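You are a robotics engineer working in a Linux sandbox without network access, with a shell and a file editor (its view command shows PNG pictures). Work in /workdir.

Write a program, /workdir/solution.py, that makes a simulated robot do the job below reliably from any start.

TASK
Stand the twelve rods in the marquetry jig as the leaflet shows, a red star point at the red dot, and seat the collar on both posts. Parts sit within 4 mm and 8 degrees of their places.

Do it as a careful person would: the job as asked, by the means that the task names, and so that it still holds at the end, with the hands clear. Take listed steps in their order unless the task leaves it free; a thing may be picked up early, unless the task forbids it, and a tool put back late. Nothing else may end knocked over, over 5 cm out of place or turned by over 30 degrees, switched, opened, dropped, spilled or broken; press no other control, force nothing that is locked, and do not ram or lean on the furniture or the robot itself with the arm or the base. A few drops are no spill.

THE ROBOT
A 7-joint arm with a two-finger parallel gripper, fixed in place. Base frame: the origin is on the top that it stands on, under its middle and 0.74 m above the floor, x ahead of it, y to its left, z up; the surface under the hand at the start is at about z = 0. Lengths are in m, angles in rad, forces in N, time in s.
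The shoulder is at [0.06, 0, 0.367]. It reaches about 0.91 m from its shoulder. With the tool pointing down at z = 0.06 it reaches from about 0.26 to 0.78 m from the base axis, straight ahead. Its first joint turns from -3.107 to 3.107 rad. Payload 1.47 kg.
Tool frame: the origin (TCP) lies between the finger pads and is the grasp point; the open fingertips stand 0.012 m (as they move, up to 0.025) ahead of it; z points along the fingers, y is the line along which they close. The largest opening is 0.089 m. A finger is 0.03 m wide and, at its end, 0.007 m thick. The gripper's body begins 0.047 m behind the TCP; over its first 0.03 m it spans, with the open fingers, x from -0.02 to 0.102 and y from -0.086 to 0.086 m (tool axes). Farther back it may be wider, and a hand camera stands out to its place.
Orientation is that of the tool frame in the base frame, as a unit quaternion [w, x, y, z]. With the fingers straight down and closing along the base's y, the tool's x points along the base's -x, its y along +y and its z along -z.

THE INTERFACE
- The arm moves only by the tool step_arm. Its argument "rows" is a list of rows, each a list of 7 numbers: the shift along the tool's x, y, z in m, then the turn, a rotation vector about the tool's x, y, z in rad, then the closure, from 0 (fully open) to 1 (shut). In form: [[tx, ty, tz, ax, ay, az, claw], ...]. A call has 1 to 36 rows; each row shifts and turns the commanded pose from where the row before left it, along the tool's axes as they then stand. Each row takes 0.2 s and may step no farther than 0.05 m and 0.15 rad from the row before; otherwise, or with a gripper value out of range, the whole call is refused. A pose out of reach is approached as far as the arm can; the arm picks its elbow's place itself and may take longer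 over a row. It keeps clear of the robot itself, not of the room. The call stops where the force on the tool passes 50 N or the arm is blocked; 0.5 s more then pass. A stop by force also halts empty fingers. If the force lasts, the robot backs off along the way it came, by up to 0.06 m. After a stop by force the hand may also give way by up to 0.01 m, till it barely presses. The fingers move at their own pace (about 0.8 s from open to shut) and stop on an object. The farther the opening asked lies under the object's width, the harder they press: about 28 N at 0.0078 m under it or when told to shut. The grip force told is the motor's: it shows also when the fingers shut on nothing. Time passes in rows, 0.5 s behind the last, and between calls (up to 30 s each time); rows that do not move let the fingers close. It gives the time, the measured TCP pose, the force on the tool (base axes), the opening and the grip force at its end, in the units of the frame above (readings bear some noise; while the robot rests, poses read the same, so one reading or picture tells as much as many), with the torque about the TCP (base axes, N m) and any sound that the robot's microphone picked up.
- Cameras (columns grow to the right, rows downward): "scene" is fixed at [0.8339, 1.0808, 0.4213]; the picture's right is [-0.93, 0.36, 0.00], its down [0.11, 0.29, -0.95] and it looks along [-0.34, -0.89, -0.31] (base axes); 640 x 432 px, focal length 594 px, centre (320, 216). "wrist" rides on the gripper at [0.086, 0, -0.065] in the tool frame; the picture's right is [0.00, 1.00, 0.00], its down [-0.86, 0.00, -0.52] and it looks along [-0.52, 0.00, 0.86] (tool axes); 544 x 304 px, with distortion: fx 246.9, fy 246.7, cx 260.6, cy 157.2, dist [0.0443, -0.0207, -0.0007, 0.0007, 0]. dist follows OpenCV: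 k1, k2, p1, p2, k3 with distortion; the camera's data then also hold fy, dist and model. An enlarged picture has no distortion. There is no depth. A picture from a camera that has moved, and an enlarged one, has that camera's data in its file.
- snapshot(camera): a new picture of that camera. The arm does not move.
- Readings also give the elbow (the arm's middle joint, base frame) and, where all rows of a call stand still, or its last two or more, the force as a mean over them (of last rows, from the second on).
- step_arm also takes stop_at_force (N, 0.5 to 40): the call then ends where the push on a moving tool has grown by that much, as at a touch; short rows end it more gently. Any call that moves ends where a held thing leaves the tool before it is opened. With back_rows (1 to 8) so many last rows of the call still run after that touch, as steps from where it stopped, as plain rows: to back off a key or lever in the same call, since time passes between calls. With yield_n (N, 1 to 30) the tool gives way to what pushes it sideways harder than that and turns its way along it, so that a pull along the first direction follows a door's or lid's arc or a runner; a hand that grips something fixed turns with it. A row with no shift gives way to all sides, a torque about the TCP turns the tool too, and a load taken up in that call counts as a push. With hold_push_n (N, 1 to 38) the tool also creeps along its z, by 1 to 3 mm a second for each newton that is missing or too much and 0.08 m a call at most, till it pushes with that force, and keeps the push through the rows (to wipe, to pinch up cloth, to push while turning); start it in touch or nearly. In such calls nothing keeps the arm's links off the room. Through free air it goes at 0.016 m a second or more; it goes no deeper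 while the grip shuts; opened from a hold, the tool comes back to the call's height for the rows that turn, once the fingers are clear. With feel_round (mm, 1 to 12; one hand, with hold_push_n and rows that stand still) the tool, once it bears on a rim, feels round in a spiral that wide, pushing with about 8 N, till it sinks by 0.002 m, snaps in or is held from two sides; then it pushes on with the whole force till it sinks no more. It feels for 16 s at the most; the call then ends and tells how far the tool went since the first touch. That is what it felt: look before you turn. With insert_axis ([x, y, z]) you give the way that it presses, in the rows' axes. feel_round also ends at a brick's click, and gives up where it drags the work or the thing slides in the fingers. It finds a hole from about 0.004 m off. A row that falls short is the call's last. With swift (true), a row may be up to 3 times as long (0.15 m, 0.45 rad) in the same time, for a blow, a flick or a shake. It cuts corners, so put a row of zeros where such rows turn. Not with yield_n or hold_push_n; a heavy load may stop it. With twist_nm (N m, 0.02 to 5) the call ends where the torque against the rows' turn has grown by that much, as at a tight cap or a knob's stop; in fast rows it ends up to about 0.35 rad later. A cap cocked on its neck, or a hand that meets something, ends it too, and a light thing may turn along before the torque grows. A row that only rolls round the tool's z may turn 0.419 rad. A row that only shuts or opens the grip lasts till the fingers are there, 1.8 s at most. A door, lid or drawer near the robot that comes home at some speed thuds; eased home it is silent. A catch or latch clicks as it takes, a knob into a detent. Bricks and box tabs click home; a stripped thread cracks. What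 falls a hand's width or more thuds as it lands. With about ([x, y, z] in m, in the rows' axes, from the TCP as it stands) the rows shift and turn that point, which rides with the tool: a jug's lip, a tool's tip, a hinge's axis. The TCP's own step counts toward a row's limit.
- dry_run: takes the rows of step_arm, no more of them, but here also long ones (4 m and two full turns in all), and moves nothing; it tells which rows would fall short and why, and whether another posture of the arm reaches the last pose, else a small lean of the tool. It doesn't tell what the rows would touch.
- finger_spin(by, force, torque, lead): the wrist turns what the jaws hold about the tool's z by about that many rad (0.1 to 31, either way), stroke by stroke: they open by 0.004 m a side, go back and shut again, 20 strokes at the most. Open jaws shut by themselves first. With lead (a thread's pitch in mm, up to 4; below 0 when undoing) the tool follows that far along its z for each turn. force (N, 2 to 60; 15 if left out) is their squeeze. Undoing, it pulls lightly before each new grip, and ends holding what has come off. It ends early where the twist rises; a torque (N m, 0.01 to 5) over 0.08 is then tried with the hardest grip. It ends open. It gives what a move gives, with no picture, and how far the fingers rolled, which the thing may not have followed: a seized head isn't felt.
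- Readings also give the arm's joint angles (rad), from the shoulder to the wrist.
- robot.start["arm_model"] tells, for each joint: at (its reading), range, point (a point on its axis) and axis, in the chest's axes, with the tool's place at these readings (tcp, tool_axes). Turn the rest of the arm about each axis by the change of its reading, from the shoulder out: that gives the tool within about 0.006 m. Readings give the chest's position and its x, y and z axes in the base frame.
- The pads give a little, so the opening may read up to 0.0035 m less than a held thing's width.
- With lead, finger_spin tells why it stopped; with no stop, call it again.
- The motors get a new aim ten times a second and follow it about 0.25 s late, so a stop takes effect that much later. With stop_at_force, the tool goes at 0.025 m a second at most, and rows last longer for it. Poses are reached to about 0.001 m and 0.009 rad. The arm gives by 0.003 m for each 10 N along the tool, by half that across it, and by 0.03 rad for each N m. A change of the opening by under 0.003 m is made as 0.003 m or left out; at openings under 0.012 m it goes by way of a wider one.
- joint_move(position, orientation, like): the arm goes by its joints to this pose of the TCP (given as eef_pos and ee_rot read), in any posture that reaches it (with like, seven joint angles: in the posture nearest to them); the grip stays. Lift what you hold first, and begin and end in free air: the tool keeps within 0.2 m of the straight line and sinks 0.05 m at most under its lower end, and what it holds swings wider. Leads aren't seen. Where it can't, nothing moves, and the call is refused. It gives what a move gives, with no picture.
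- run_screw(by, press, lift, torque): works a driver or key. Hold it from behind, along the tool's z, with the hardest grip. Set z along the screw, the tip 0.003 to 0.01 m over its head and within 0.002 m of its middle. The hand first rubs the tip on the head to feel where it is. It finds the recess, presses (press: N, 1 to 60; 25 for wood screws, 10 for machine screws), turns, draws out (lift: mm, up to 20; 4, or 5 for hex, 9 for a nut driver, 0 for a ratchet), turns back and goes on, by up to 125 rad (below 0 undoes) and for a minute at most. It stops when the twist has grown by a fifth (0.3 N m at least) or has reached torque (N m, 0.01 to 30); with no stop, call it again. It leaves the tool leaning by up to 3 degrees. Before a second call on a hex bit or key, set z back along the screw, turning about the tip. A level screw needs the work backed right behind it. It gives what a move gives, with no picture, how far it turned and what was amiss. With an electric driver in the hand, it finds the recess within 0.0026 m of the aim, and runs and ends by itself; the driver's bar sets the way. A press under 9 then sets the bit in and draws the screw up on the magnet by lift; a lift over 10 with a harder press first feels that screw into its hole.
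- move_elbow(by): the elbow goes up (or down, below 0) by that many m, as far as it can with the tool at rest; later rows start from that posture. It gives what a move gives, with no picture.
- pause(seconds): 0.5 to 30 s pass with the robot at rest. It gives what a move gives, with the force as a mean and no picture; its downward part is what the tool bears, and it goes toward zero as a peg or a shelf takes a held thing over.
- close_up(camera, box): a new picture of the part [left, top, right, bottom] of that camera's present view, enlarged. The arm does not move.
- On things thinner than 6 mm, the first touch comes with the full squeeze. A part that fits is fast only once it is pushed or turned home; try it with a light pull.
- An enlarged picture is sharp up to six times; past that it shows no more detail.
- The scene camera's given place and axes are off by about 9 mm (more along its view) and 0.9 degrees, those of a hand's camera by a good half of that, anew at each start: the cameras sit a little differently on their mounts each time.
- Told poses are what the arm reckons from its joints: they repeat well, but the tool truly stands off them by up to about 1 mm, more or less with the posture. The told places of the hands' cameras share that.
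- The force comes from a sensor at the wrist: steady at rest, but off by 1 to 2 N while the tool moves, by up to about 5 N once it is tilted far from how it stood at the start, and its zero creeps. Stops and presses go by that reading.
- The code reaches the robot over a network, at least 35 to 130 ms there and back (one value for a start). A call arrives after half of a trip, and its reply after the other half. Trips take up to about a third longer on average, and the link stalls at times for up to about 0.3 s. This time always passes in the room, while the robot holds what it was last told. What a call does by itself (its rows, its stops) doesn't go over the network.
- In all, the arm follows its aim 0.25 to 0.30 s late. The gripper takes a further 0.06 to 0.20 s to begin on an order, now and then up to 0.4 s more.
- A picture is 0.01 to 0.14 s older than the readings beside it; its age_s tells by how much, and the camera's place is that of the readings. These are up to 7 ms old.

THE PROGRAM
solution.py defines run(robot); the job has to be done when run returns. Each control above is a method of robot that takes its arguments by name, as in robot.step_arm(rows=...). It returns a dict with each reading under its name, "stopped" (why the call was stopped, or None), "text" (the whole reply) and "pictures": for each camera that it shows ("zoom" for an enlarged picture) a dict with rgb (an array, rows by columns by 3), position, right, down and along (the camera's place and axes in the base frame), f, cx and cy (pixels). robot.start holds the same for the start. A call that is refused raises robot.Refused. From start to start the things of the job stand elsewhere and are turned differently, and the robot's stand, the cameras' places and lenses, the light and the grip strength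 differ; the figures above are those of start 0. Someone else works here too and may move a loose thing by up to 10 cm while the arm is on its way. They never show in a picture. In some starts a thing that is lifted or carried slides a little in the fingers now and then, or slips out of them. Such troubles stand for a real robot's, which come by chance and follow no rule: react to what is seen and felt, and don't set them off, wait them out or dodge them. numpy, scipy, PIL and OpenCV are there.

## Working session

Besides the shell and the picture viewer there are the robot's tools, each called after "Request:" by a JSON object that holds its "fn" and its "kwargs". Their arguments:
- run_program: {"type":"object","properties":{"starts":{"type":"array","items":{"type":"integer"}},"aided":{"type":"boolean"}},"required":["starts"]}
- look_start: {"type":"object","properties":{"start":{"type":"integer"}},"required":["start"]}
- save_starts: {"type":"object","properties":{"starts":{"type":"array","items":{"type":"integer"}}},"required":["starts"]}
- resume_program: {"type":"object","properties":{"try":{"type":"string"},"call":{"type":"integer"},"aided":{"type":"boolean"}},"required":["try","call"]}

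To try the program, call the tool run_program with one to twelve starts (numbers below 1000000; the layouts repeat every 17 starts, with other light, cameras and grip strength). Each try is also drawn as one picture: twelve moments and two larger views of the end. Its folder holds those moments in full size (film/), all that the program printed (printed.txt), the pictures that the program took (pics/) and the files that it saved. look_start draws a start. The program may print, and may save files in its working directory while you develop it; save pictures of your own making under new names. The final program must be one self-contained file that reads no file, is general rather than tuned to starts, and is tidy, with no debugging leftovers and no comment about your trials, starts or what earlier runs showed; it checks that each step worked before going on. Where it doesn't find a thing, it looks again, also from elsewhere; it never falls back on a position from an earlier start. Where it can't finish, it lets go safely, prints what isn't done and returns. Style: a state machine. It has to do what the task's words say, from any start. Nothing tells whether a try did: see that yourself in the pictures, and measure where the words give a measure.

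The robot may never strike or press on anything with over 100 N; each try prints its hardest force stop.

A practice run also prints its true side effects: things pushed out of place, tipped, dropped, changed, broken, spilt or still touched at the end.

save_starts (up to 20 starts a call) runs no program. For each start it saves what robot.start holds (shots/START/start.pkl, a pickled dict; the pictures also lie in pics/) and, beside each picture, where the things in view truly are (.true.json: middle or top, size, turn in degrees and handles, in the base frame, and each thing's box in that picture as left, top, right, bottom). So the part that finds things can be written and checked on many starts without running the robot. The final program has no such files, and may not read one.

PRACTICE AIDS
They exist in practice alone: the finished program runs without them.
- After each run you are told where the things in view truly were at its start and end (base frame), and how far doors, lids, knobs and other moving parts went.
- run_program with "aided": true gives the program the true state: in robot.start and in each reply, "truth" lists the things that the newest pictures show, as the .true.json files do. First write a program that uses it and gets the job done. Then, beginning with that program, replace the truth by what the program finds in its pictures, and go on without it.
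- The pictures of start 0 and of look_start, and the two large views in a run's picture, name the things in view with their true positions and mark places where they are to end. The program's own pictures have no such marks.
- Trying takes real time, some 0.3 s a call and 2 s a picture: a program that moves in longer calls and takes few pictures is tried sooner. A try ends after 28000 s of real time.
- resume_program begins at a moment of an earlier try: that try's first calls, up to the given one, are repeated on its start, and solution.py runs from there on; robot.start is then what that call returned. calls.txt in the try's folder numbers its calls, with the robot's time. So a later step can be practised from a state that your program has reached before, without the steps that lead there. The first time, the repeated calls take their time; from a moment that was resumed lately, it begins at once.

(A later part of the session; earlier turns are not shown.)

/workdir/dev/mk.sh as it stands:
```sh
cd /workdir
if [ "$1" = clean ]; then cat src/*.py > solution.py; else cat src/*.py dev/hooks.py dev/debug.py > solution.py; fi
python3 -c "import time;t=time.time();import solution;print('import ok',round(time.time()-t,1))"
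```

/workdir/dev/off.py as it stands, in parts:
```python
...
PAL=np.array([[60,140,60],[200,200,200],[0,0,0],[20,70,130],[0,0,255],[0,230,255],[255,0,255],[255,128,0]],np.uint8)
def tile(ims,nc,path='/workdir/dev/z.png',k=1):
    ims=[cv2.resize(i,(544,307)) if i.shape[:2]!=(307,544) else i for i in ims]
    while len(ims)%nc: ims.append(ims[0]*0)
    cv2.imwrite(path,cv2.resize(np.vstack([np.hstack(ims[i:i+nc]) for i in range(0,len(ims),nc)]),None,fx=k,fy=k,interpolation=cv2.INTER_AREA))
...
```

Request:
{"fn": "run_program", "kwargs": {"starts": [1003,1004,1005,1006,1007,1008,1009,1010,1011,1012,1013,1014]}}

```text
start 1003: the program ran to its end; ended at 718 s after 560 calls; force stops 0; side effects: none; picture: runs/046_start1003/film.png
truly, at the start (base frame, m): red marquetry rod middle [0.611, 0.288, 0.025], turned 178.0 degrees; yellow marquetry rod middle [0.261, 0.191, 0.025], turned 151.0 degrees; red marquetry rod middle [0.781, 0.219, 0.025], turned -160.0 degrees; yellow marquetry rod middle [0.741, 0.449, 0.025], turned -90.0 degrees; red marquetry rod middle [0.39, 0.067, 0.025], turned -8.0 degrees; yellow marquetry rod middle [0.399, -0.107, 0.025], turned -146.0 degrees; brown marquetry rod middle [0.511, 0.347, 0.025], turned -91.0 degrees; brown marquetry rod middle [0.68, 0.171, 0.025], turned 169.0 degrees; brown marquetry rod middle [0.66, 0.343, 0.025], turned -31.0 degrees; brown marquetry rod middle [0.411, 0.211, 0.025], turned -150.0 degrees; brown marquetry rod middle [0.189, 0.062, 0.025], turned -92.0 degrees; brown marquetry rod middle [0.385, -0.037, 0.025], turned -150.0 degrees; clamping collar middle [0.461, -0.212, 0.007], turned -124.0 degrees; leaflet middle [0.78, -0.003, 0.133], turned -141.0 degrees
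truly, at the end (base frame, m): red marquetry rod middle [0.499, 0.108, 0.037], turned 75.0 degrees; yellow marquetry rod middle [0.512, 0.153, 0.037], turned 76.0 degrees; red marquetry rod middle [0.529, 0.137, 0.037], turned 16.0 degrees; yellow marquetry rod middle [0.524, 0.113, 0.037], turned 135.0 degrees; red marquetry rod middle [0.488, 0.149, 0.037], turned 135.0 degrees; yellow marquetry rod middle [0.482, 0.125, 0.037], turned 15.0 degrees; brown marquetry rod middle [0.535, 0.161, 0.037], turned -45.0 degrees; brown marquetry rod middle [0.516, 0.09, 0.037], turned -165.0 degrees; brown marquetry rod middle [0.495, 0.172, 0.037], turned -165.0 degrees; brown marquetry rod middle [0.546, 0.12, 0.037], turned -105.0 degrees; brown marquetry rod middle [0.465, 0.142, 0.037], turned -105.0 degrees; brown marquetry rod middle [0.476, 0.101, 0.037], turned -45.0 degrees; clamping collar middle [0.505, 0.13, 0.045], turned 45.0 degrees; leaflet middle [0.78, -0.003, 0.133], turned -141.0 degrees
Setback: the held thing left the tool; the commanded pose is now the measured one.
Done: twelve rods stand in the jig and the collar is seated.

start 1004: the program ran to its end; ended at 737 s after 557 calls; force stops 0; side effects: none; picture: runs/046_start1004/film.png
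truly, at the start (base frame, m): red marquetry rod middle [0.509, 0.233, 0.025], turned -54.0 degrees; yellow marquetry rod middle [0.255, -0.047, 0.025], turned -118.0 degrees; red marquetry rod middle [0.704, 0.215, 0.025], turned 61.0 degrees; yellow marquetry rod middle [0.666, 0.438, 0.025], turned 149.0 degrees; red marquetry rod middle [0.334, -0.094, 0.025], turned -4.0 degrees; yellow marquetry rod middle [0.346, -0.172, 0.025], turned -145.0 degrees; brown marquetry rod middle [0.621, 0.243, 0.025], turned 79.0 degrees; brown marquetry rod middle [0.655, 0.085, 0.025], turned -10.0 degrees; brown marquetry rod middle [0.607, 0.388, 0.025], turned -82.0 degrees; brown marquetry rod middle [0.23, 0.086, 0.025], turned -162.0 degrees; brown marquetry rod middle [0.157, -0.084, 0.025], turned -125.0 degrees; brown marquetry rod middle [0.449, -0.211, 0.025], turned -81.0 degrees; clamping collar middle [0.397, -0.362, 0.007], turned -51.0 degrees
truly, at the end (base frame, m): red marquetry rod middle [0.428, 0.036, 0.037], turned 74.0 degrees; yellow marquetry rod middle [0.411, 0.054, 0.037], turned 15.0 degrees; red marquetry rod middle [0.46, 0.066, 0.037], turned 15.0 degrees; yellow marquetry rod middle [0.452, 0.043, 0.037], turned -45.0 degrees; red marquetry rod middle [0.418, 0.077, 0.037], turned -45.0 degrees; yellow marquetry rod middle [0.441, 0.082, 0.037], turned -105.0 degrees; brown marquetry rod middle [0.446, 0.019, 0.037], turned -165.0 degrees; brown marquetry rod middle [0.476, 0.049, 0.037], turned -105.0 degrees; brown marquetry rod middle [0.465, 0.09, 0.037], turned -45.0 degrees; brown marquetry rod middle [0.424, 0.1, 0.037], turned 14.0 degrees; brown marquetry rod middle [0.394, 0.071, 0.037], turned -105.0 degrees; brown marquetry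 rod middle [0.405, 0.031, 0.037], turned 135.0 degrees; clamping collar middle [0.435, 0.06, 0.045], turned 45.0 degrees; leaflet middle [0.708, -0.111, 0.133], turned -136.0 degrees
Done: twelve rods stand in the jig and the collar is seated.

start 1005: the program ran to its end; ended at 741 s after 566 calls; force stops 0; side effects: none; picture: runs/046_start1005/film.png
truly, at the start (base frame, m): red marquetry rod middle [0.595, -0.285, 0.025], turned 75.0 degrees; yellow marquetry rod middle [0.177, -0.172, 0.025], turned -162.0 degrees; red marquetry rod middle [0.679, -0.329, 0.025], turned -70.0 degrees; yellow marquetry rod middle [0.881, -0.171, 0.025], turned 136.0 degrees; red marquetry rod middle [0.254, -0.296, 0.025], turned -74.0 degrees; yellow marquetry rod middle [0.093, -0.225, 0.025], turned 151.0 degrees; brown marquetry rod middle [0.672, -0.249, 0.025], turned -24.0 degrees; brown marquetry rod middle [0.474, -0.393, 0.025], turned 12.0 degrees; brown marquetry rod middle [0.756, -0.344, 0.025], turned -11.0 degrees; brown marquetry rod middle [0.314, -0.108, 0.025], turned -43.0 degrees; brown marquetry rod middle [0.222, -0.103, 0.025], turned -144.0 degrees; brown marquetry rod middle [0.184, -0.322, 0.025], turned -172.0 degrees; clamping collar middle [0.152, -0.457, 0.007], turned 153.0 degrees; leaflet middle [0.52, -0.542, 0.133], turned 180.0 degrees
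truly, at the end (base frame, m): red marquetry rod middle [0.45, -0.24, 0.037], turned 90.0 degrees; yellow marquetry rod middle [0.47, -0.253, 0.037], turned -150.0 degrees; red marquetry rod middle [0.472, -0.277, 0.037], turned 149.0 degrees; yellow marquetry rod middle [0.45, -0.288, 0.037], turned -88.0 degrees; red marquetry rod middle [0.428, -0.277, 0.037], turned 30.0 degrees; yellow marquetry rod middle [0.429, -0.252, 0.037], turned 150.0 degrees; brown marquetry rod middle [0.429, -0.302, 0.037], turned 150.0 degrees; brown marquetry rod middle [0.471, -0.302, 0.037], turned 30.0 degrees; brown marquetry rod middle [0.429, -0.228, 0.037], turned -150.0 degrees; brown marquetry rod middle [0.408, -0.265, 0.037], turned -90.0 degrees; brown marquetry rod middle [0.471, -0.229, 0.037], turned -29.0 degrees; brown marquetry rod middle [0.493, -0.265, 0.037], turned 90.0 degrees; clamping collar middle [0.451, -0.265, 0.045], turned 0.0 degrees; leaflet middle [0.52, -0.542, 0.133], turned 180.0 degrees
Done: twelve rods stand in the jig and the collar is seated.

start 1006: the program ran to its end; ended at 640 s after 522 calls; force stops 0; side effects: none; picture: runs/046_start1006/film.png
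truly, at the start (base frame, m): red marquetry rod middle [0.367, 0.386, 0.025], turned -1.0 degrees; yellow marquetry rod middle [0.259, 0.234, 0.025], turned 129.0 degrees; red marquetry rod middle [0.581, 0.145, 0.025], turned 64.0 degrees; yellow marquetry rod middle [0.608, 0.413, 0.025], turned 90.0 degrees; red marquetry rod middle [0.364, -0.015, 0.025], turned 57.0 degrees; yellow marquetry rod middle [0.178, -0.107, 0.025], turned -145.0 degrees; brown marquetry rod middle [0.563, 0.345, 0.025], turned -65.0 degrees; brown marquetry rod middle [0.552, 0.239, 0.025], turned 33.0 degrees; brown marquetry rod middle [0.673, 0.334, 0.025], turned -22.0 degrees; brown marquetry rod middle [0.337, 0.046, 0.025], turned -165.0 degrees; brown marquetry rod middle [0.226, -0.007, 0.025], turned -79.0 degrees; brown marquetry rod middle [0.306, -0.061, 0.025], turned -121.0 degrees; clamping collar middle [0.344, -0.181, 0.007], turned -136.0 degrees; leaflet middle [0.67, -0.118, 0.133], turned -132.0 degrees
truly, at the end (base frame, m): red marquetry rod middle [0.459, 0.137, 0.037], turned 17.0 degrees; yellow marquetry rod middle [0.441, 0.154, 0.037], turned -104.0 degrees; red marquetry rod middle [0.417, 0.148, 0.037], turned 135.0 degrees; yellow marquetry rod middle [0.412, 0.125, 0.037], turned -165.0 degrees; red marquetry rod middle [0.428, 0.107, 0.037], turned -105.0 degrees; yellow marquetry rod middle [0.451, 0.114, 0.037], turned -45.0 degrees; brown marquetry rod middle [0.465, 0.161, 0.037], turned -45.0 degrees; brown marquetry rod middle [0.446, 0.09, 0.037], turned -166.0 degrees; brown marquetry rod middle [0.424, 0.171, 0.037], turned -165.0 degrees; brown marquetry rod middle [0.476, 0.12, 0.037], turned -105.0 degrees; brown marquetry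 rod middle [0.394, 0.142, 0.037], turned -105.0 degrees; brown marquetry rod middle [0.405, 0.101, 0.037], turned -45.0 degrees; clamping collar middle [0.435, 0.131, 0.045], turned -135.0 degrees; leaflet middle [0.67, -0.118, 0.133], turned -132.0 degrees
Done: twelve rods stand in the jig and the collar is seated.

start 1007: the program ran to its end; ended at 1071 s after 756 calls; force stops 0; side effects: none; picture: runs/046_start1007/film.png
truly, at the start (base frame, m): red marquetry rod middle [0.326, 0.327, 0.025], turned 124.0 degrees; yellow marquetry rod middle [0.241, -0.054, 0.025], turned 137.0 degrees; red marquetry rod middle [0.648, 0.281, 0.025], turned -129.0 degrees; yellow marquetry rod middle [0.567, 0.516, 0.025], turned 36.0 degrees; red marquetry rod middle [0.479, 0.033, 0.025], turned -124.0 degrees; yellow marquetry rod middle [0.24, -0.184, 0.025], turned -160.0 degrees; brown marquetry rod middle [0.501, 0.424, 0.025], turned -40.0 degrees; brown marquetry rod middle [0.626, 0.182, 0.025], turned 15.0 degrees; brown marquetry rod middle [0.673, 0.393, 0.025], turned 87.0 degrees; brown marquetry rod middle [0.272, 0.107, 0.025], turned -140.0 degrees; brown marquetry rod middle [0.175, -0.081, 0.025], turned -80.0 degrees; brown marquetry rod middle [0.315, -0.1, 0.025], turned -155.0 degrees; clamping collar middle [0.367, -0.197, 0.007], turned -136.0 degrees
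truly, at the end (base frame, m): red marquetry rod middle [0.428, 0.107, 0.037], turned -105.0 degrees; yellow marquetry rod middle [0.44, 0.154, 0.037], turned 75.0 degrees; red marquetry rod middle [0.459, 0.138, 0.037], turned -165.0 degrees; yellow marquetry rod middle [0.411, 0.125, 0.037], turned -165.0 degrees; red marquetry rod middle [0.417, 0.149, 0.037], turned -44.0 degrees; yellow marquetry rod middle [0.45, 0.116, 0.037], turned 136.0 degrees; brown marquetry rod middle [0.405, 0.101, 0.037], turned 135.0 degrees; brown marquetry rod middle [0.475, 0.12, 0.037], turned 75.0 degrees; brown marquetry rod middle [0.394, 0.142, 0.037], turned -105.0 degrees; brown marquetry rod middle [0.465, 0.161, 0.037], turned -45.0 degrees; brown marquetry rod middle [0.424, 0.172, 0.037], turned -165.0 degrees; brown marquetry rod middle [0.446, 0.09, 0.037], turned -165.0 degrees; clamping collar middle [0.435, 0.131, 0.045], turned -135.0 degrees; leaflet middle [0.709, -0.046, 0.133], turned -132.0 degrees
Setback: the held thing left the tool; the commanded pose is now the measured one.
Setback: the part slipped out.
Setback: the held thing left the tool; the commanded pose is now the measured one.
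Setback: the part slipped out.
Setback: the held thing left the tool; the commanded pose is now the measured one.
Setback: the part slipped out.
Setback: the part slipped out.
Done: twelve rods stand in the jig and the collar is seated.

start 1008: the program ran to its end; ended at 684 s after 527 calls; force stops 0; side effects: none; picture: runs/046_start1008/film.png
truly, at the start (base frame, m): red marquetry rod middle [0.245, 0.531, 0.025], turned 168.0 degrees; yellow marquetry rod middle [0.174, 0.109, 0.025], turned -83.0 degrees; red marquetry rod middle [0.268, 0.619, 0.025], turned 83.0 degrees; yellow marquetry rod middle [0.173, 0.668, 0.025], turned -122.0 degrees; red marquetry rod middle [0.24, 0.217, 0.025], turned -50.0 degrees; yellow marquetry rod middle [0.284, 0.077, 0.025], turned -139.0 degrees; brown marquetry rod middle [0.124, 0.524, 0.025], turned -122.0 degrees; brown marquetry rod middle [0.313, 0.548, 0.025], turned 70.0 degrees; brown marquetry rod middle [0.358, 0.726, 0.025], turned -147.0 degrees; brown marquetry rod middle [0.101, 0.356, 0.025], turned 121.0 degrees; brown marquetry rod middle [0.181, -0.023, 0.025], turned -57.0 degrees; brown marquetry rod middle [0.335, 0.172, 0.025], turned -79.0 degrees; clamping collar middle [0.489, 0.073, 0.007], turned -100.0 degrees
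truly, at the end (base frame, m): red marquetry rod middle [0.277, 0.328, 0.037], turned -60.0 degrees; yellow marquetry rod middle [0.254, 0.329, 0.037], turned 60.0 degrees; red marquetry rod middle [0.277, 0.371, 0.037], turned 61.0 degrees; yellow marquetry rod middle [0.253, 0.371, 0.037], turned -59.0 degrees; red marquetry rod middle [0.241, 0.35, 0.037], turned 1.0 degrees; yellow marquetry rod middle [0.288, 0.35, 0.037], turned 0.0 degrees; brown marquetry rod middle [0.265, 0.392, 0.037], turned 0.0 degrees; brown marquetry rod middle [0.265, 0.308, 0.037], turned 180.0 degrees; brown marquetry rod middle [0.229, 0.329, 0.037], turned -60.0 degrees; brown marquetry rod middle [0.302, 0.371, 0.037], turned 120.0 degrees; brown marquetry rod middle [0.229, 0.372, 0.037], turned 60.0 degrees; brown marquetry rod middle [0.301, 0.329, 0.037], turned 60.0 degrees; clamping collar middle [0.266, 0.35, 0.045], turned -90.0 degrees; leaflet middle [0.576, 0.425, 0.133], turned -84.0 degrees
Done: twelve rods stand in the jig and the collar is seated.

start 1009: the program ran to its end; ended at 701 s after 531 calls; force stops 0; side effects: none; picture: runs/046_start1009/film.png
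truly, at the start (base frame, m): red marquetry rod middle [0.361, -0.309, 0.025], turned 97.0 degrees; yellow marquetry rod middle [0.731, -0.279, 0.025], turned -153.0 degrees; red marquetry rod middle [0.357, -0.168, 0.025], turned -126.0 degrees; yellow marquetry rod middle [0.296, -0.324, 0.025], turned -160.0 degrees; red marquetry rod middle [0.68, -0.167, 0.025], turned 46.0 degrees; yellow marquetry rod middle [0.854, -0.241, 0.025], turned -40.0 degrees; brown marquetry rod middle [0.286, -0.266, 0.025], turned -172.0 degrees; brown marquetry rod middle [0.381, -0.05, 0.025], turned 177.0 degrees; brown marquetry rod middle [0.239, -0.072, 0.025], turned -49.0 degrees; brown marquetry rod middle [0.642, -0.33, 0.025], turned -87.0 degrees; brown marquetry rod middle [0.816, -0.345, 0.025], turned 41.0 degrees; brown marquetry rod middle [0.752, -0.16, 0.025], turned -25.0 degrees; clamping collar middle [0.764, -0.031, 0.007], turned 9.0 degrees; leaflet middle [0.383, 0.126, 0.133], turned -13.0 degrees
truly, at the end (base frame, m): red marquetry rod middle [0.477, -0.172, 0.037], turned 149.0 degrees; yellow marquetry rod middle [0.521, -0.196, 0.037], turned 151.0 degrees; red marquetry rod middle [0.5, -0.209, 0.037], turned 90.0 degrees; yellow marquetry rod middle [0.479, -0.196, 0.037], turned 29.0 degrees; red marquetry rod middle [0.522, -0.172, 0.037], turned 30.0 degrees; yellow marquetry rod middle [0.5, -0.162, 0.037], turned -91.0 degrees; brown marquetry rod middle [0.542, -0.185, 0.037], turned 91.0 degrees; brown marquetry rod middle [0.479, -0.148, 0.037], turned 30.0 degrees; brown marquetry rod middle [0.478, -0.221, 0.037], turned 150.0 degrees; brown marquetry rod middle [0.521, -0.148, 0.037], turned -30.0 degrees; brown marquetry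 rod middle [0.521, -0.221, 0.037], turned -150.0 degrees; brown marquetry rod middle [0.457, -0.185, 0.037], turned -90.0 degrees; clamping collar middle [0.5, -0.185, 0.045], turned -180.0 degrees; leaflet middle [0.383, 0.126, 0.133], turned -13.0 degrees
Done: twelve rods stand in the jig and the collar is seated.

start 1010: the program ran to its end; ended at 818 s after 590 calls; force stops 0; side effects: none; picture: runs/046_start1010/film.png
truly, at the start (base frame, m): red marquetry rod middle [0.656, 0.218, 0.025], turned -40.0 degrees; yellow marquetry rod middle [0.267, 0.019, 0.025], turned 42.0 degrees; red marquetry rod middle [0.734, 0.312, 0.025], turned -163.0 degrees; yellow marquetry rod middle [0.609, 0.477, 0.025], turned 143.0 degrees; red marquetry rod middle [0.397, -0.004, 0.025], turned 17.0 degrees; yellow marquetry rod middle [0.238, -0.094, 0.025], turned -163.0 degrees; brown marquetry rod middle [0.62, 0.385, 0.025], turned 116.0 degrees; brown marquetry rod middle [0.625, 0.052, 0.025], turned -66.0 degrees; brown marquetry rod middle [0.787, 0.204, 0.025], turned -56.0 degrees; brown marquetry rod middle [0.365, 0.075, 0.025], turned 84.0 degrees; brown marquetry rod middle [0.309, -0.015, 0.025], turned -127.0 degrees; brown marquetry rod middle [0.48, -0.073, 0.025], turned -33.0 degrees; clamping collar middle [0.418, -0.214, 0.007], turned -128.0 degrees; leaflet middle [0.779, -0.046, 0.133], turned -137.0 degrees
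truly, at the end (base frame, m): red marquetry rod middle [0.499, 0.107, 0.037], turned 75.0 degrees; yellow marquetry rod middle [0.512, 0.154, 0.037], turned -105.0 degrees; red marquetry rod middle [0.529, 0.137, 0.037], turned -165.0 degrees; yellow marquetry rod middle [0.523, 0.113, 0.037], turned -44.0 degrees; red marquetry rod middle [0.488, 0.148, 0.037], turned 135.0 degrees; yellow marquetry rod middle [0.482, 0.124, 0.037], turned 15.0 degrees; brown marquetry rod middle [0.494, 0.172, 0.037], turned -165.0 degrees; brown marquetry rod middle [0.546, 0.12, 0.037], turned -105.0 degrees; brown marquetry rod middle [0.465, 0.142, 0.037], turned -105.0 degrees; brown marquetry rod middle [0.516, 0.09, 0.037], turned -165.0 degrees; brown marquetry rod middle [0.535, 0.161, 0.037], turned -45.0 degrees; brown marquetry rod middle [0.476, 0.101, 0.037], turned -45.0 degrees; clamping collar middle [0.505, 0.13, 0.045], turned 45.0 degrees; leaflet middle [0.779, -0.046, 0.133], turned -137.0 degrees
Setback: no brown rod is in sight and within reach.
Done: twelve rods stand in the jig and the collar is seated.

start 1011: the program ran to its end; ended at 675 s after 525 calls; force stops 0; side effects: none; picture: runs/046_start1011/film.png
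truly, at the start (base frame, m): red marquetry rod middle [0.413, 0.261, 0.025], turned -149.0 degrees; yellow marquetry rod middle [0.26, -0.045, 0.025], turned -34.0 degrees; red marquetry rod middle [0.545, 0.157, 0.025], turned 125.0 degrees; yellow marquetry rod middle [0.704, 0.256, 0.025], turned 96.0 degrees; red marquetry rod middle [0.542, -0.103, 0.025], turned -170.0 degrees; yellow marquetry rod middle [0.22, -0.229, 0.025], turned -160.0 degrees; brown marquetry rod middle [0.482, 0.34, 0.025], turned 55.0 degrees; brown marquetry rod middle [0.605, 0.024, 0.025], turned -172.0 degrees; brown marquetry rod middle [0.664, 0.168, 0.025], turned -94.0 degrees; brown marquetry rod middle [0.364, -0.076, 0.025], turned 146.0 degrees; brown marquetry rod middle [0.194, -0.164, 0.025], turned -138.0 degrees; brown marquetry rod middle [0.283, -0.123, 0.025], turned -134.0 degrees; clamping collar middle [0.362, -0.328, 0.007], turned -37.0 degrees; leaflet middle [0.727, -0.141, 0.133], turned -137.0 degrees
truly, at the end (base frame, m): red marquetry rod middle [0.46, 0.067, 0.037], turned -167.0 degrees; yellow marquetry rod middle [0.452, 0.043, 0.037], turned 136.0 degrees; red marquetry rod middle [0.418, 0.078, 0.037], turned 135.0 degrees; yellow marquetry rod middle [0.441, 0.084, 0.037], turned 75.0 degrees; red marquetry rod middle [0.429, 0.037, 0.037], turned 75.0 degrees; yellow marquetry rod middle [0.411, 0.054, 0.037], turned 15.0 degrees; brown marquetry rod middle [0.424, 0.101, 0.037], turned -165.0 degrees; brown marquetry rod middle [0.446, 0.019, 0.037], turned 15.0 degrees; brown marquetry rod middle [0.465, 0.09, 0.037], turned -47.0 degrees; brown marquetry rod middle [0.476, 0.049, 0.037], turned 75.0 degrees; brown marquetry rod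 middle [0.394, 0.071, 0.037], turned -105.0 degrees; brown marquetry rod middle [0.405, 0.03, 0.037], turned -45.0 degrees; clamping collar middle [0.436, 0.061, 0.045], turned -135.0 degrees; leaflet middle [0.727, -0.141, 0.133], turned -137.0 degrees
Done: twelve rods stand in the jig and the collar is seated.

start 1012: the program ran to its end; ended at 684 s after 530 calls; force stops 0; side effects: none; picture: runs/046_start1012/film.png
truly, at the start (base frame, m): red marquetry rod middle [0.49, 0.347, 0.025], turned 172.0 degrees; yellow marquetry rod middle [0.264, 0.115, 0.025], turned -116.0 degrees; red marquetry rod middle [0.59, 0.351, 0.025], turned -61.0 degrees; yellow marquetry rod middle [0.721, 0.485, 0.025], turned -180.0 degrees; red marquetry rod middle [0.446, 0.052, 0.025], turned 17.0 degrees; yellow marquetry rod middle [0.184, -0.017, 0.025], turned -148.0 degrees; brown marquetry rod middle [0.416, 0.443, 0.025], turned 7.0 degrees; brown marquetry rod middle [0.667, 0.192, 0.025], turned 11.0 degrees; brown marquetry rod middle [0.643, 0.412, 0.025], turned -19.0 degrees; brown marquetry rod middle [0.344, 0.094, 0.025], turned 46.0 degrees; brown marquetry rod middle [0.166, 0.174, 0.025], turned -97.0 degrees; brown marquetry rod middle [0.315, -0.057, 0.025], turned -113.0 degrees; clamping collar middle [0.393, -0.225, 0.007], turned -47.0 degrees; leaflet middle [0.671, -0.036, 0.133], turned -135.0 degrees
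truly, at the end (base frame, m): red marquetry rod middle [0.428, 0.177, 0.037], turned -104.0 degrees; yellow marquetry rod middle [0.44, 0.225, 0.037], turned -106.0 degrees; red marquetry rod middle [0.458, 0.209, 0.037], turned -166.0 degrees; yellow marquetry rod middle [0.452, 0.186, 0.037], turned 135.0 degrees; red marquetry rod middle [0.417, 0.218, 0.037], turned 134.0 degrees; yellow marquetry rod middle [0.412, 0.195, 0.037], turned 15.0 degrees; brown marquetry rod middle [0.405, 0.172, 0.037], turned 135.0 degrees; brown marquetry rod middle [0.446, 0.161, 0.037], turned -165.0 degrees; brown marquetry rod middle [0.424, 0.242, 0.037], turned -166.0 degrees; brown marquetry rod middle [0.476, 0.19, 0.037], turned 75.0 degrees; brown marquetry rod middle [0.394, 0.212, 0.037], turned -105.0 degrees; brown marquetry rod middle [0.465, 0.231, 0.037], turned -45.0 degrees; clamping collar middle [0.435, 0.202, 0.045], turned -135.0 degrees; leaflet middle [0.671, -0.036, 0.133], turned -135.0 degrees
Done: twelve rods stand in the jig and the collar is seated.

start 1013: the program ran to its end; ended at 895 s after 661 calls; force stops 0; side effects: none; picture: runs/046_start1013/film.png
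truly, at the start (base frame, m): red marquetry rod middle [0.507, -0.127, 0.025], turned -175.0 degrees; yellow marquetry rod middle [0.261, -0.052, 0.025], turned 11.0 degrees; red marquetry rod middle [0.681, -0.193, 0.025], turned -21.0 degrees; yellow marquetry rod middle [0.695, -0.103, 0.025], turned 177.0 degrees; red marquetry rod middle [0.269, -0.214, 0.025], turned 154.0 degrees; yellow marquetry rod middle [0.074, -0.148, 0.025], turned 168.0 degrees; brown marquetry rod middle [0.609, 0.018, 0.025], turned -19.0 degrees; brown marquetry rod middle [0.588, -0.216, 0.025], turned -86.0 degrees; brown marquetry rod middle [0.809, -0.266, 0.025], turned -52.0 degrees; brown marquetry rod middle [0.411, -0.068, 0.025], turned -20.0 degrees; brown marquetry rod middle [0.158, -0.099, 0.025], turned -124.0 degrees; brown marquetry rod middle [0.174, -0.197, 0.025], turned 177.0 degrees; clamping collar middle [0.146, -0.352, 0.007], turned 178.0 degrees; leaflet middle [0.549, -0.475, 0.133], turned -171.0 degrees
truly, at the end (base frame, m): red marquetry rod middle [0.449, -0.19, 0.037], turned -90.0 degrees; yellow marquetry rod middle [0.471, -0.203, 0.037], turned 30.0 degrees; red marquetry rod middle [0.472, -0.227, 0.037], turned 150.0 degrees; yellow marquetry rod middle [0.451, -0.238, 0.037], turned -89.0 degrees; red marquetry rod middle [0.428, -0.228, 0.037], turned 29.0 degrees; yellow marquetry rod middle [0.43, -0.204, 0.037], turned -30.0 degrees; brown marquetry rod middle [0.408, -0.215, 0.037], turned 90.0 degrees; brown marquetry rod middle [0.429, -0.252, 0.037], turned 150.0 degrees; brown marquetry rod middle [0.471, -0.178, 0.037], turned -30.0 degrees; brown marquetry rod middle [0.471, -0.251, 0.037], turned 30.0 degrees; brown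 marquetry rod middle [0.428, -0.178, 0.037], turned -150.0 degrees; brown marquetry rod middle [0.492, -0.215, 0.037], turned 90.0 degrees; clamping collar middle [0.45, -0.215, 0.045], turned 0.0 degrees; leaflet middle [0.549, -0.475, 0.133], turned -171.0 degrees
Setback: the held thing left the tool; the commanded pose is now the measured one.
Setback: the part slipped out.
Setback: the part slipped out.
Done: twelve rods stand in the jig and the collar is seated.

start 1014: the program ran to its end; ended at 745 s after 547 calls; force stops 0; side effects: none; picture: runs/046_start1014/film.png
truly, at the start (base frame, m): red marquetry rod middle [0.483, 0.294, 0.025], turned -9.0 degrees; yellow marquetry rod middle [0.248, 0.122, 0.025], turned -37.0 degrees; red marquetry rod middle [0.72, 0.159, 0.025], turned -78.0 degrees; yellow marquetry rod middle [0.693, 0.306, 0.025], turned 76.0 degrees; red marquetry rod middle [0.561, 0.063, 0.025], turned -165.0 degrees; yellow marquetry rod middle [0.254, -0.145, 0.025], turned -135.0 degrees; brown marquetry rod middle [0.565, 0.349, 0.025], turned -110.0 degrees; brown marquetry rod middle [0.578, 0.254, 0.025], turned -164.0 degrees; brown marquetry rod middle [0.81, 0.204, 0.025], turned 32.0 degrees; brown marquetry rod middle [0.352, 0.083, 0.025], turned 90.0 degrees; brown marquetry rod middle [0.197, -0.019, 0.025], turned -111.0 degrees; brown marquetry rod middle [0.379, -0.053, 0.025], turned 36.0 degrees; clamping collar middle [0.384, -0.198, 0.007], turned -142.0 degrees; leaflet middle [0.806, -0.03, 0.133], turned -143.0 degrees
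truly, at the end (base frame, m): red marquetry rod middle [0.499, 0.107, 0.037], turned -103.0 degrees; yellow marquetry rod middle [0.481, 0.124, 0.037], turned 15.0 degrees; red marquetry rod middle [0.53, 0.138, 0.037], turned -164.0 degrees; yellow marquetry rod middle [0.511, 0.154, 0.037], turned 75.0 degrees; red marquetry rod middle [0.487, 0.149, 0.037], turned -45.0 degrees; yellow marquetry rod middle [0.522, 0.115, 0.037], turned 137.0 degrees; brown marquetry rod middle [0.535, 0.161, 0.037], turned -45.0 degrees; brown marquetry rod middle [0.546, 0.119, 0.037], turned -105.0 degrees; brown marquetry rod middle [0.495, 0.172, 0.037], turned -165.0 degrees; brown marquetry rod middle [0.517, 0.09, 0.037], turned -164.0 degrees; brown marquetry rod middle [0.464, 0.142, 0.037], turned -105.0 degrees; brown marquetry rod middle [0.476, 0.101, 0.037], turned 135.0 degrees; clamping collar middle [0.505, 0.131, 0.045], turned 45.0 degrees; leaflet middle [0.806, -0.03, 0.133], turned -143.0 degrees
Done: twelve rods stand in the jig and the collar is seated.
```

```bash
cd /workdir; ls runs/046_start1010 runs/046_start1010/film; ls runs/046_start1010/pics | wc -l; head -5 runs/046_start1010/calls.txt | cut -c1-200
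```

```text
runs/046_start1010:
calls.txt
film
film.png
pics
printed.txt
solution.py

runs/046_start1010/film:
00_0s.png
01_35s.png
02_77s.png
03_103s.png
04_144s.png
05_203s.png
06_280s.png
07_387s.png
08_534s.png
09_627s.png
10_733s.png
11_818s.png
278
1 1.0 s step_arm
2 3.5 s joint_move
3 3.6 s close_up
4 6.3 s joint_move
5 6.4 s close_up
```

View /workdir/runs/046_start1010/film.png

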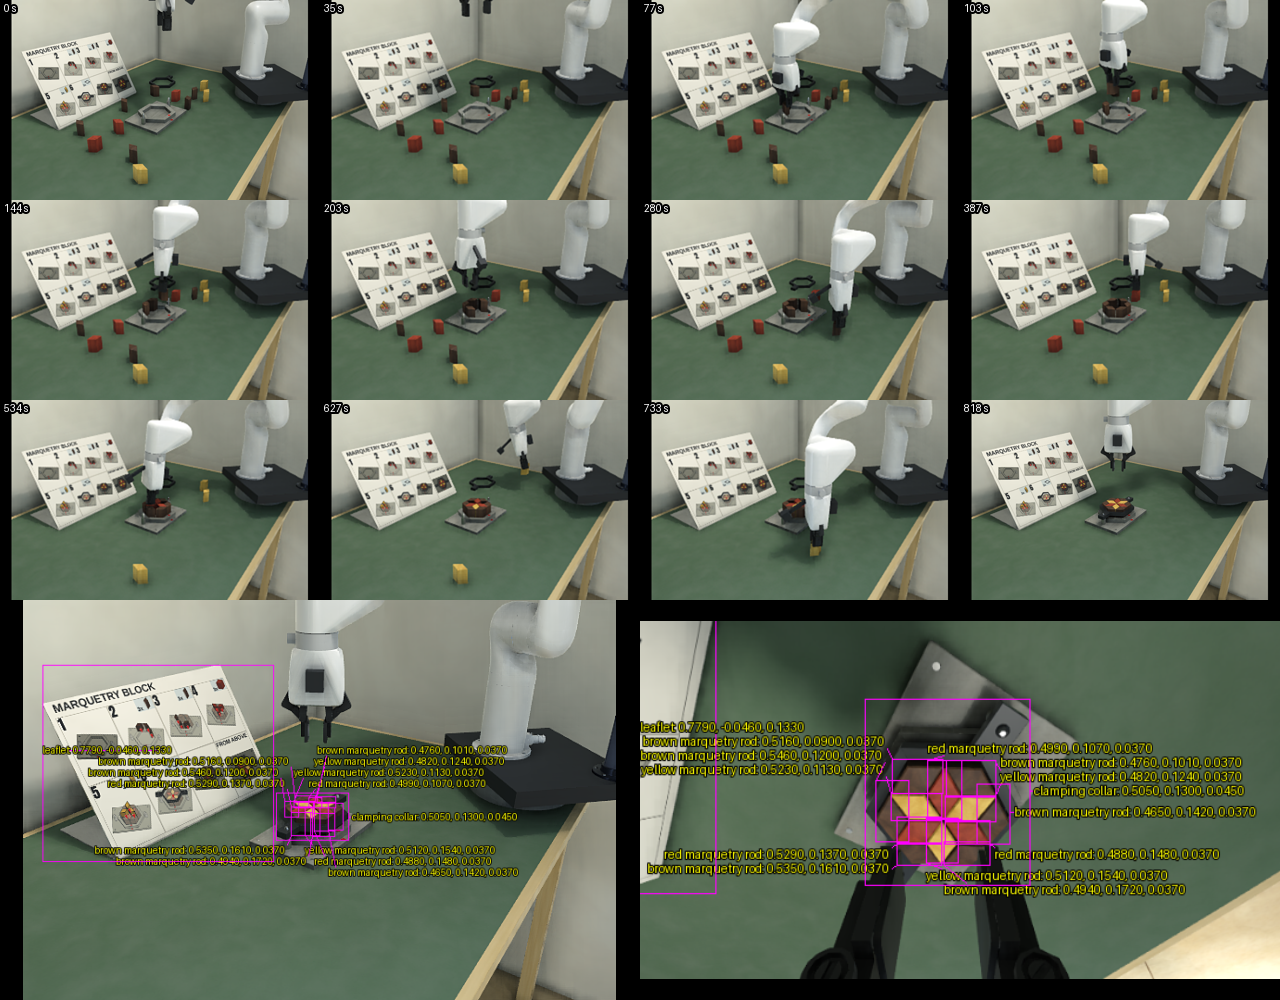

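```bash
cd /workdir && cat > dev/ends.py <<'E'
"""montage of the last look (of three) in which the red dots show best"""
import sys,glob,cv2,numpy as np
ims=[]
for d in sorted(glob.glob(f'/workdir/runs/{sys.argv[1]}_*')):
    fs=sorted(glob.glob(d+'/pics/*.png'),key=lambda f:int(f.split('/')[-1].split('_')[0]))[-3:]
    def dot(f):
        im=cv2.imread(f).astype(int);b,g,r=im.transpose(2,0,1);m=np.uint8((r>2.6*g)&(r>120)&(b>0.75*g))
        return m.sum()
    im=cv2.imread(max(fs,key=dot));h,w=im.shape[:2]
    im=im[:,w//2-200:w//2+200].copy();cv2.putText(im,d.split('start')[1],(4,18),0,0.6,(255,255,0),2);ims.append(cv2.resize(im,(400,306)))
while len(ims)%4: ims.append(ims[0]*0)
cv2.imwrite('/workdir/dev/z.png',np.vstack([np.hstack(ims[i:i+4]) for i in range(0,len(ims),4)]))
E
python3 dev/ends.py 046
```

```text
(no output)
```

View /workdir/dev/z.png

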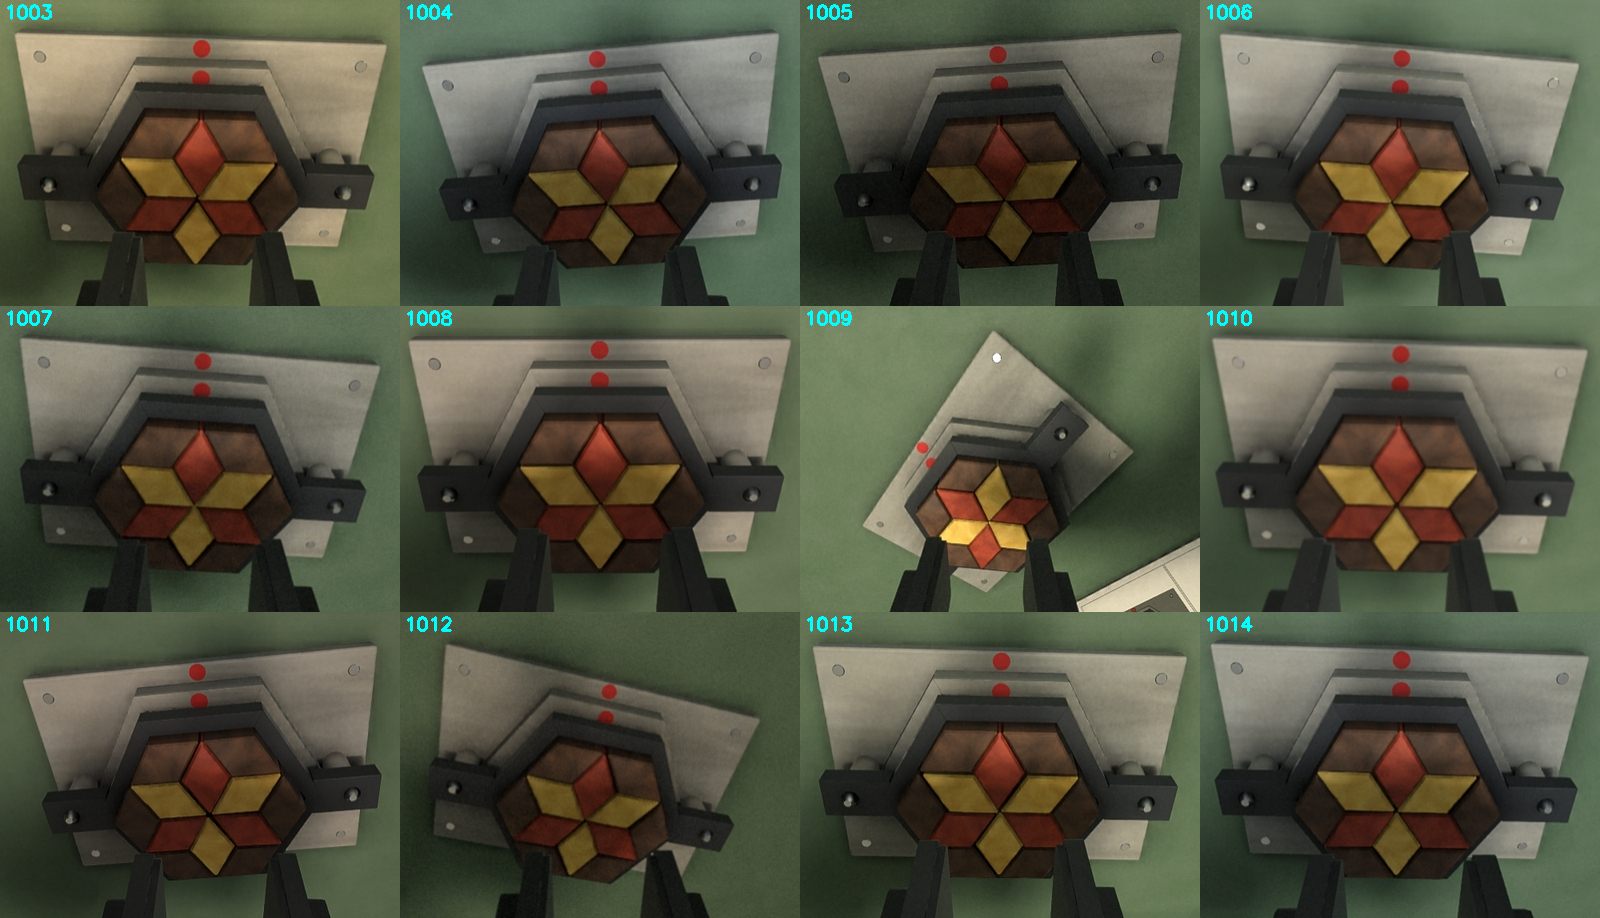

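```bash
cd /workdir && sh dev/mk.sh
```

```text
import ok 1.0
```

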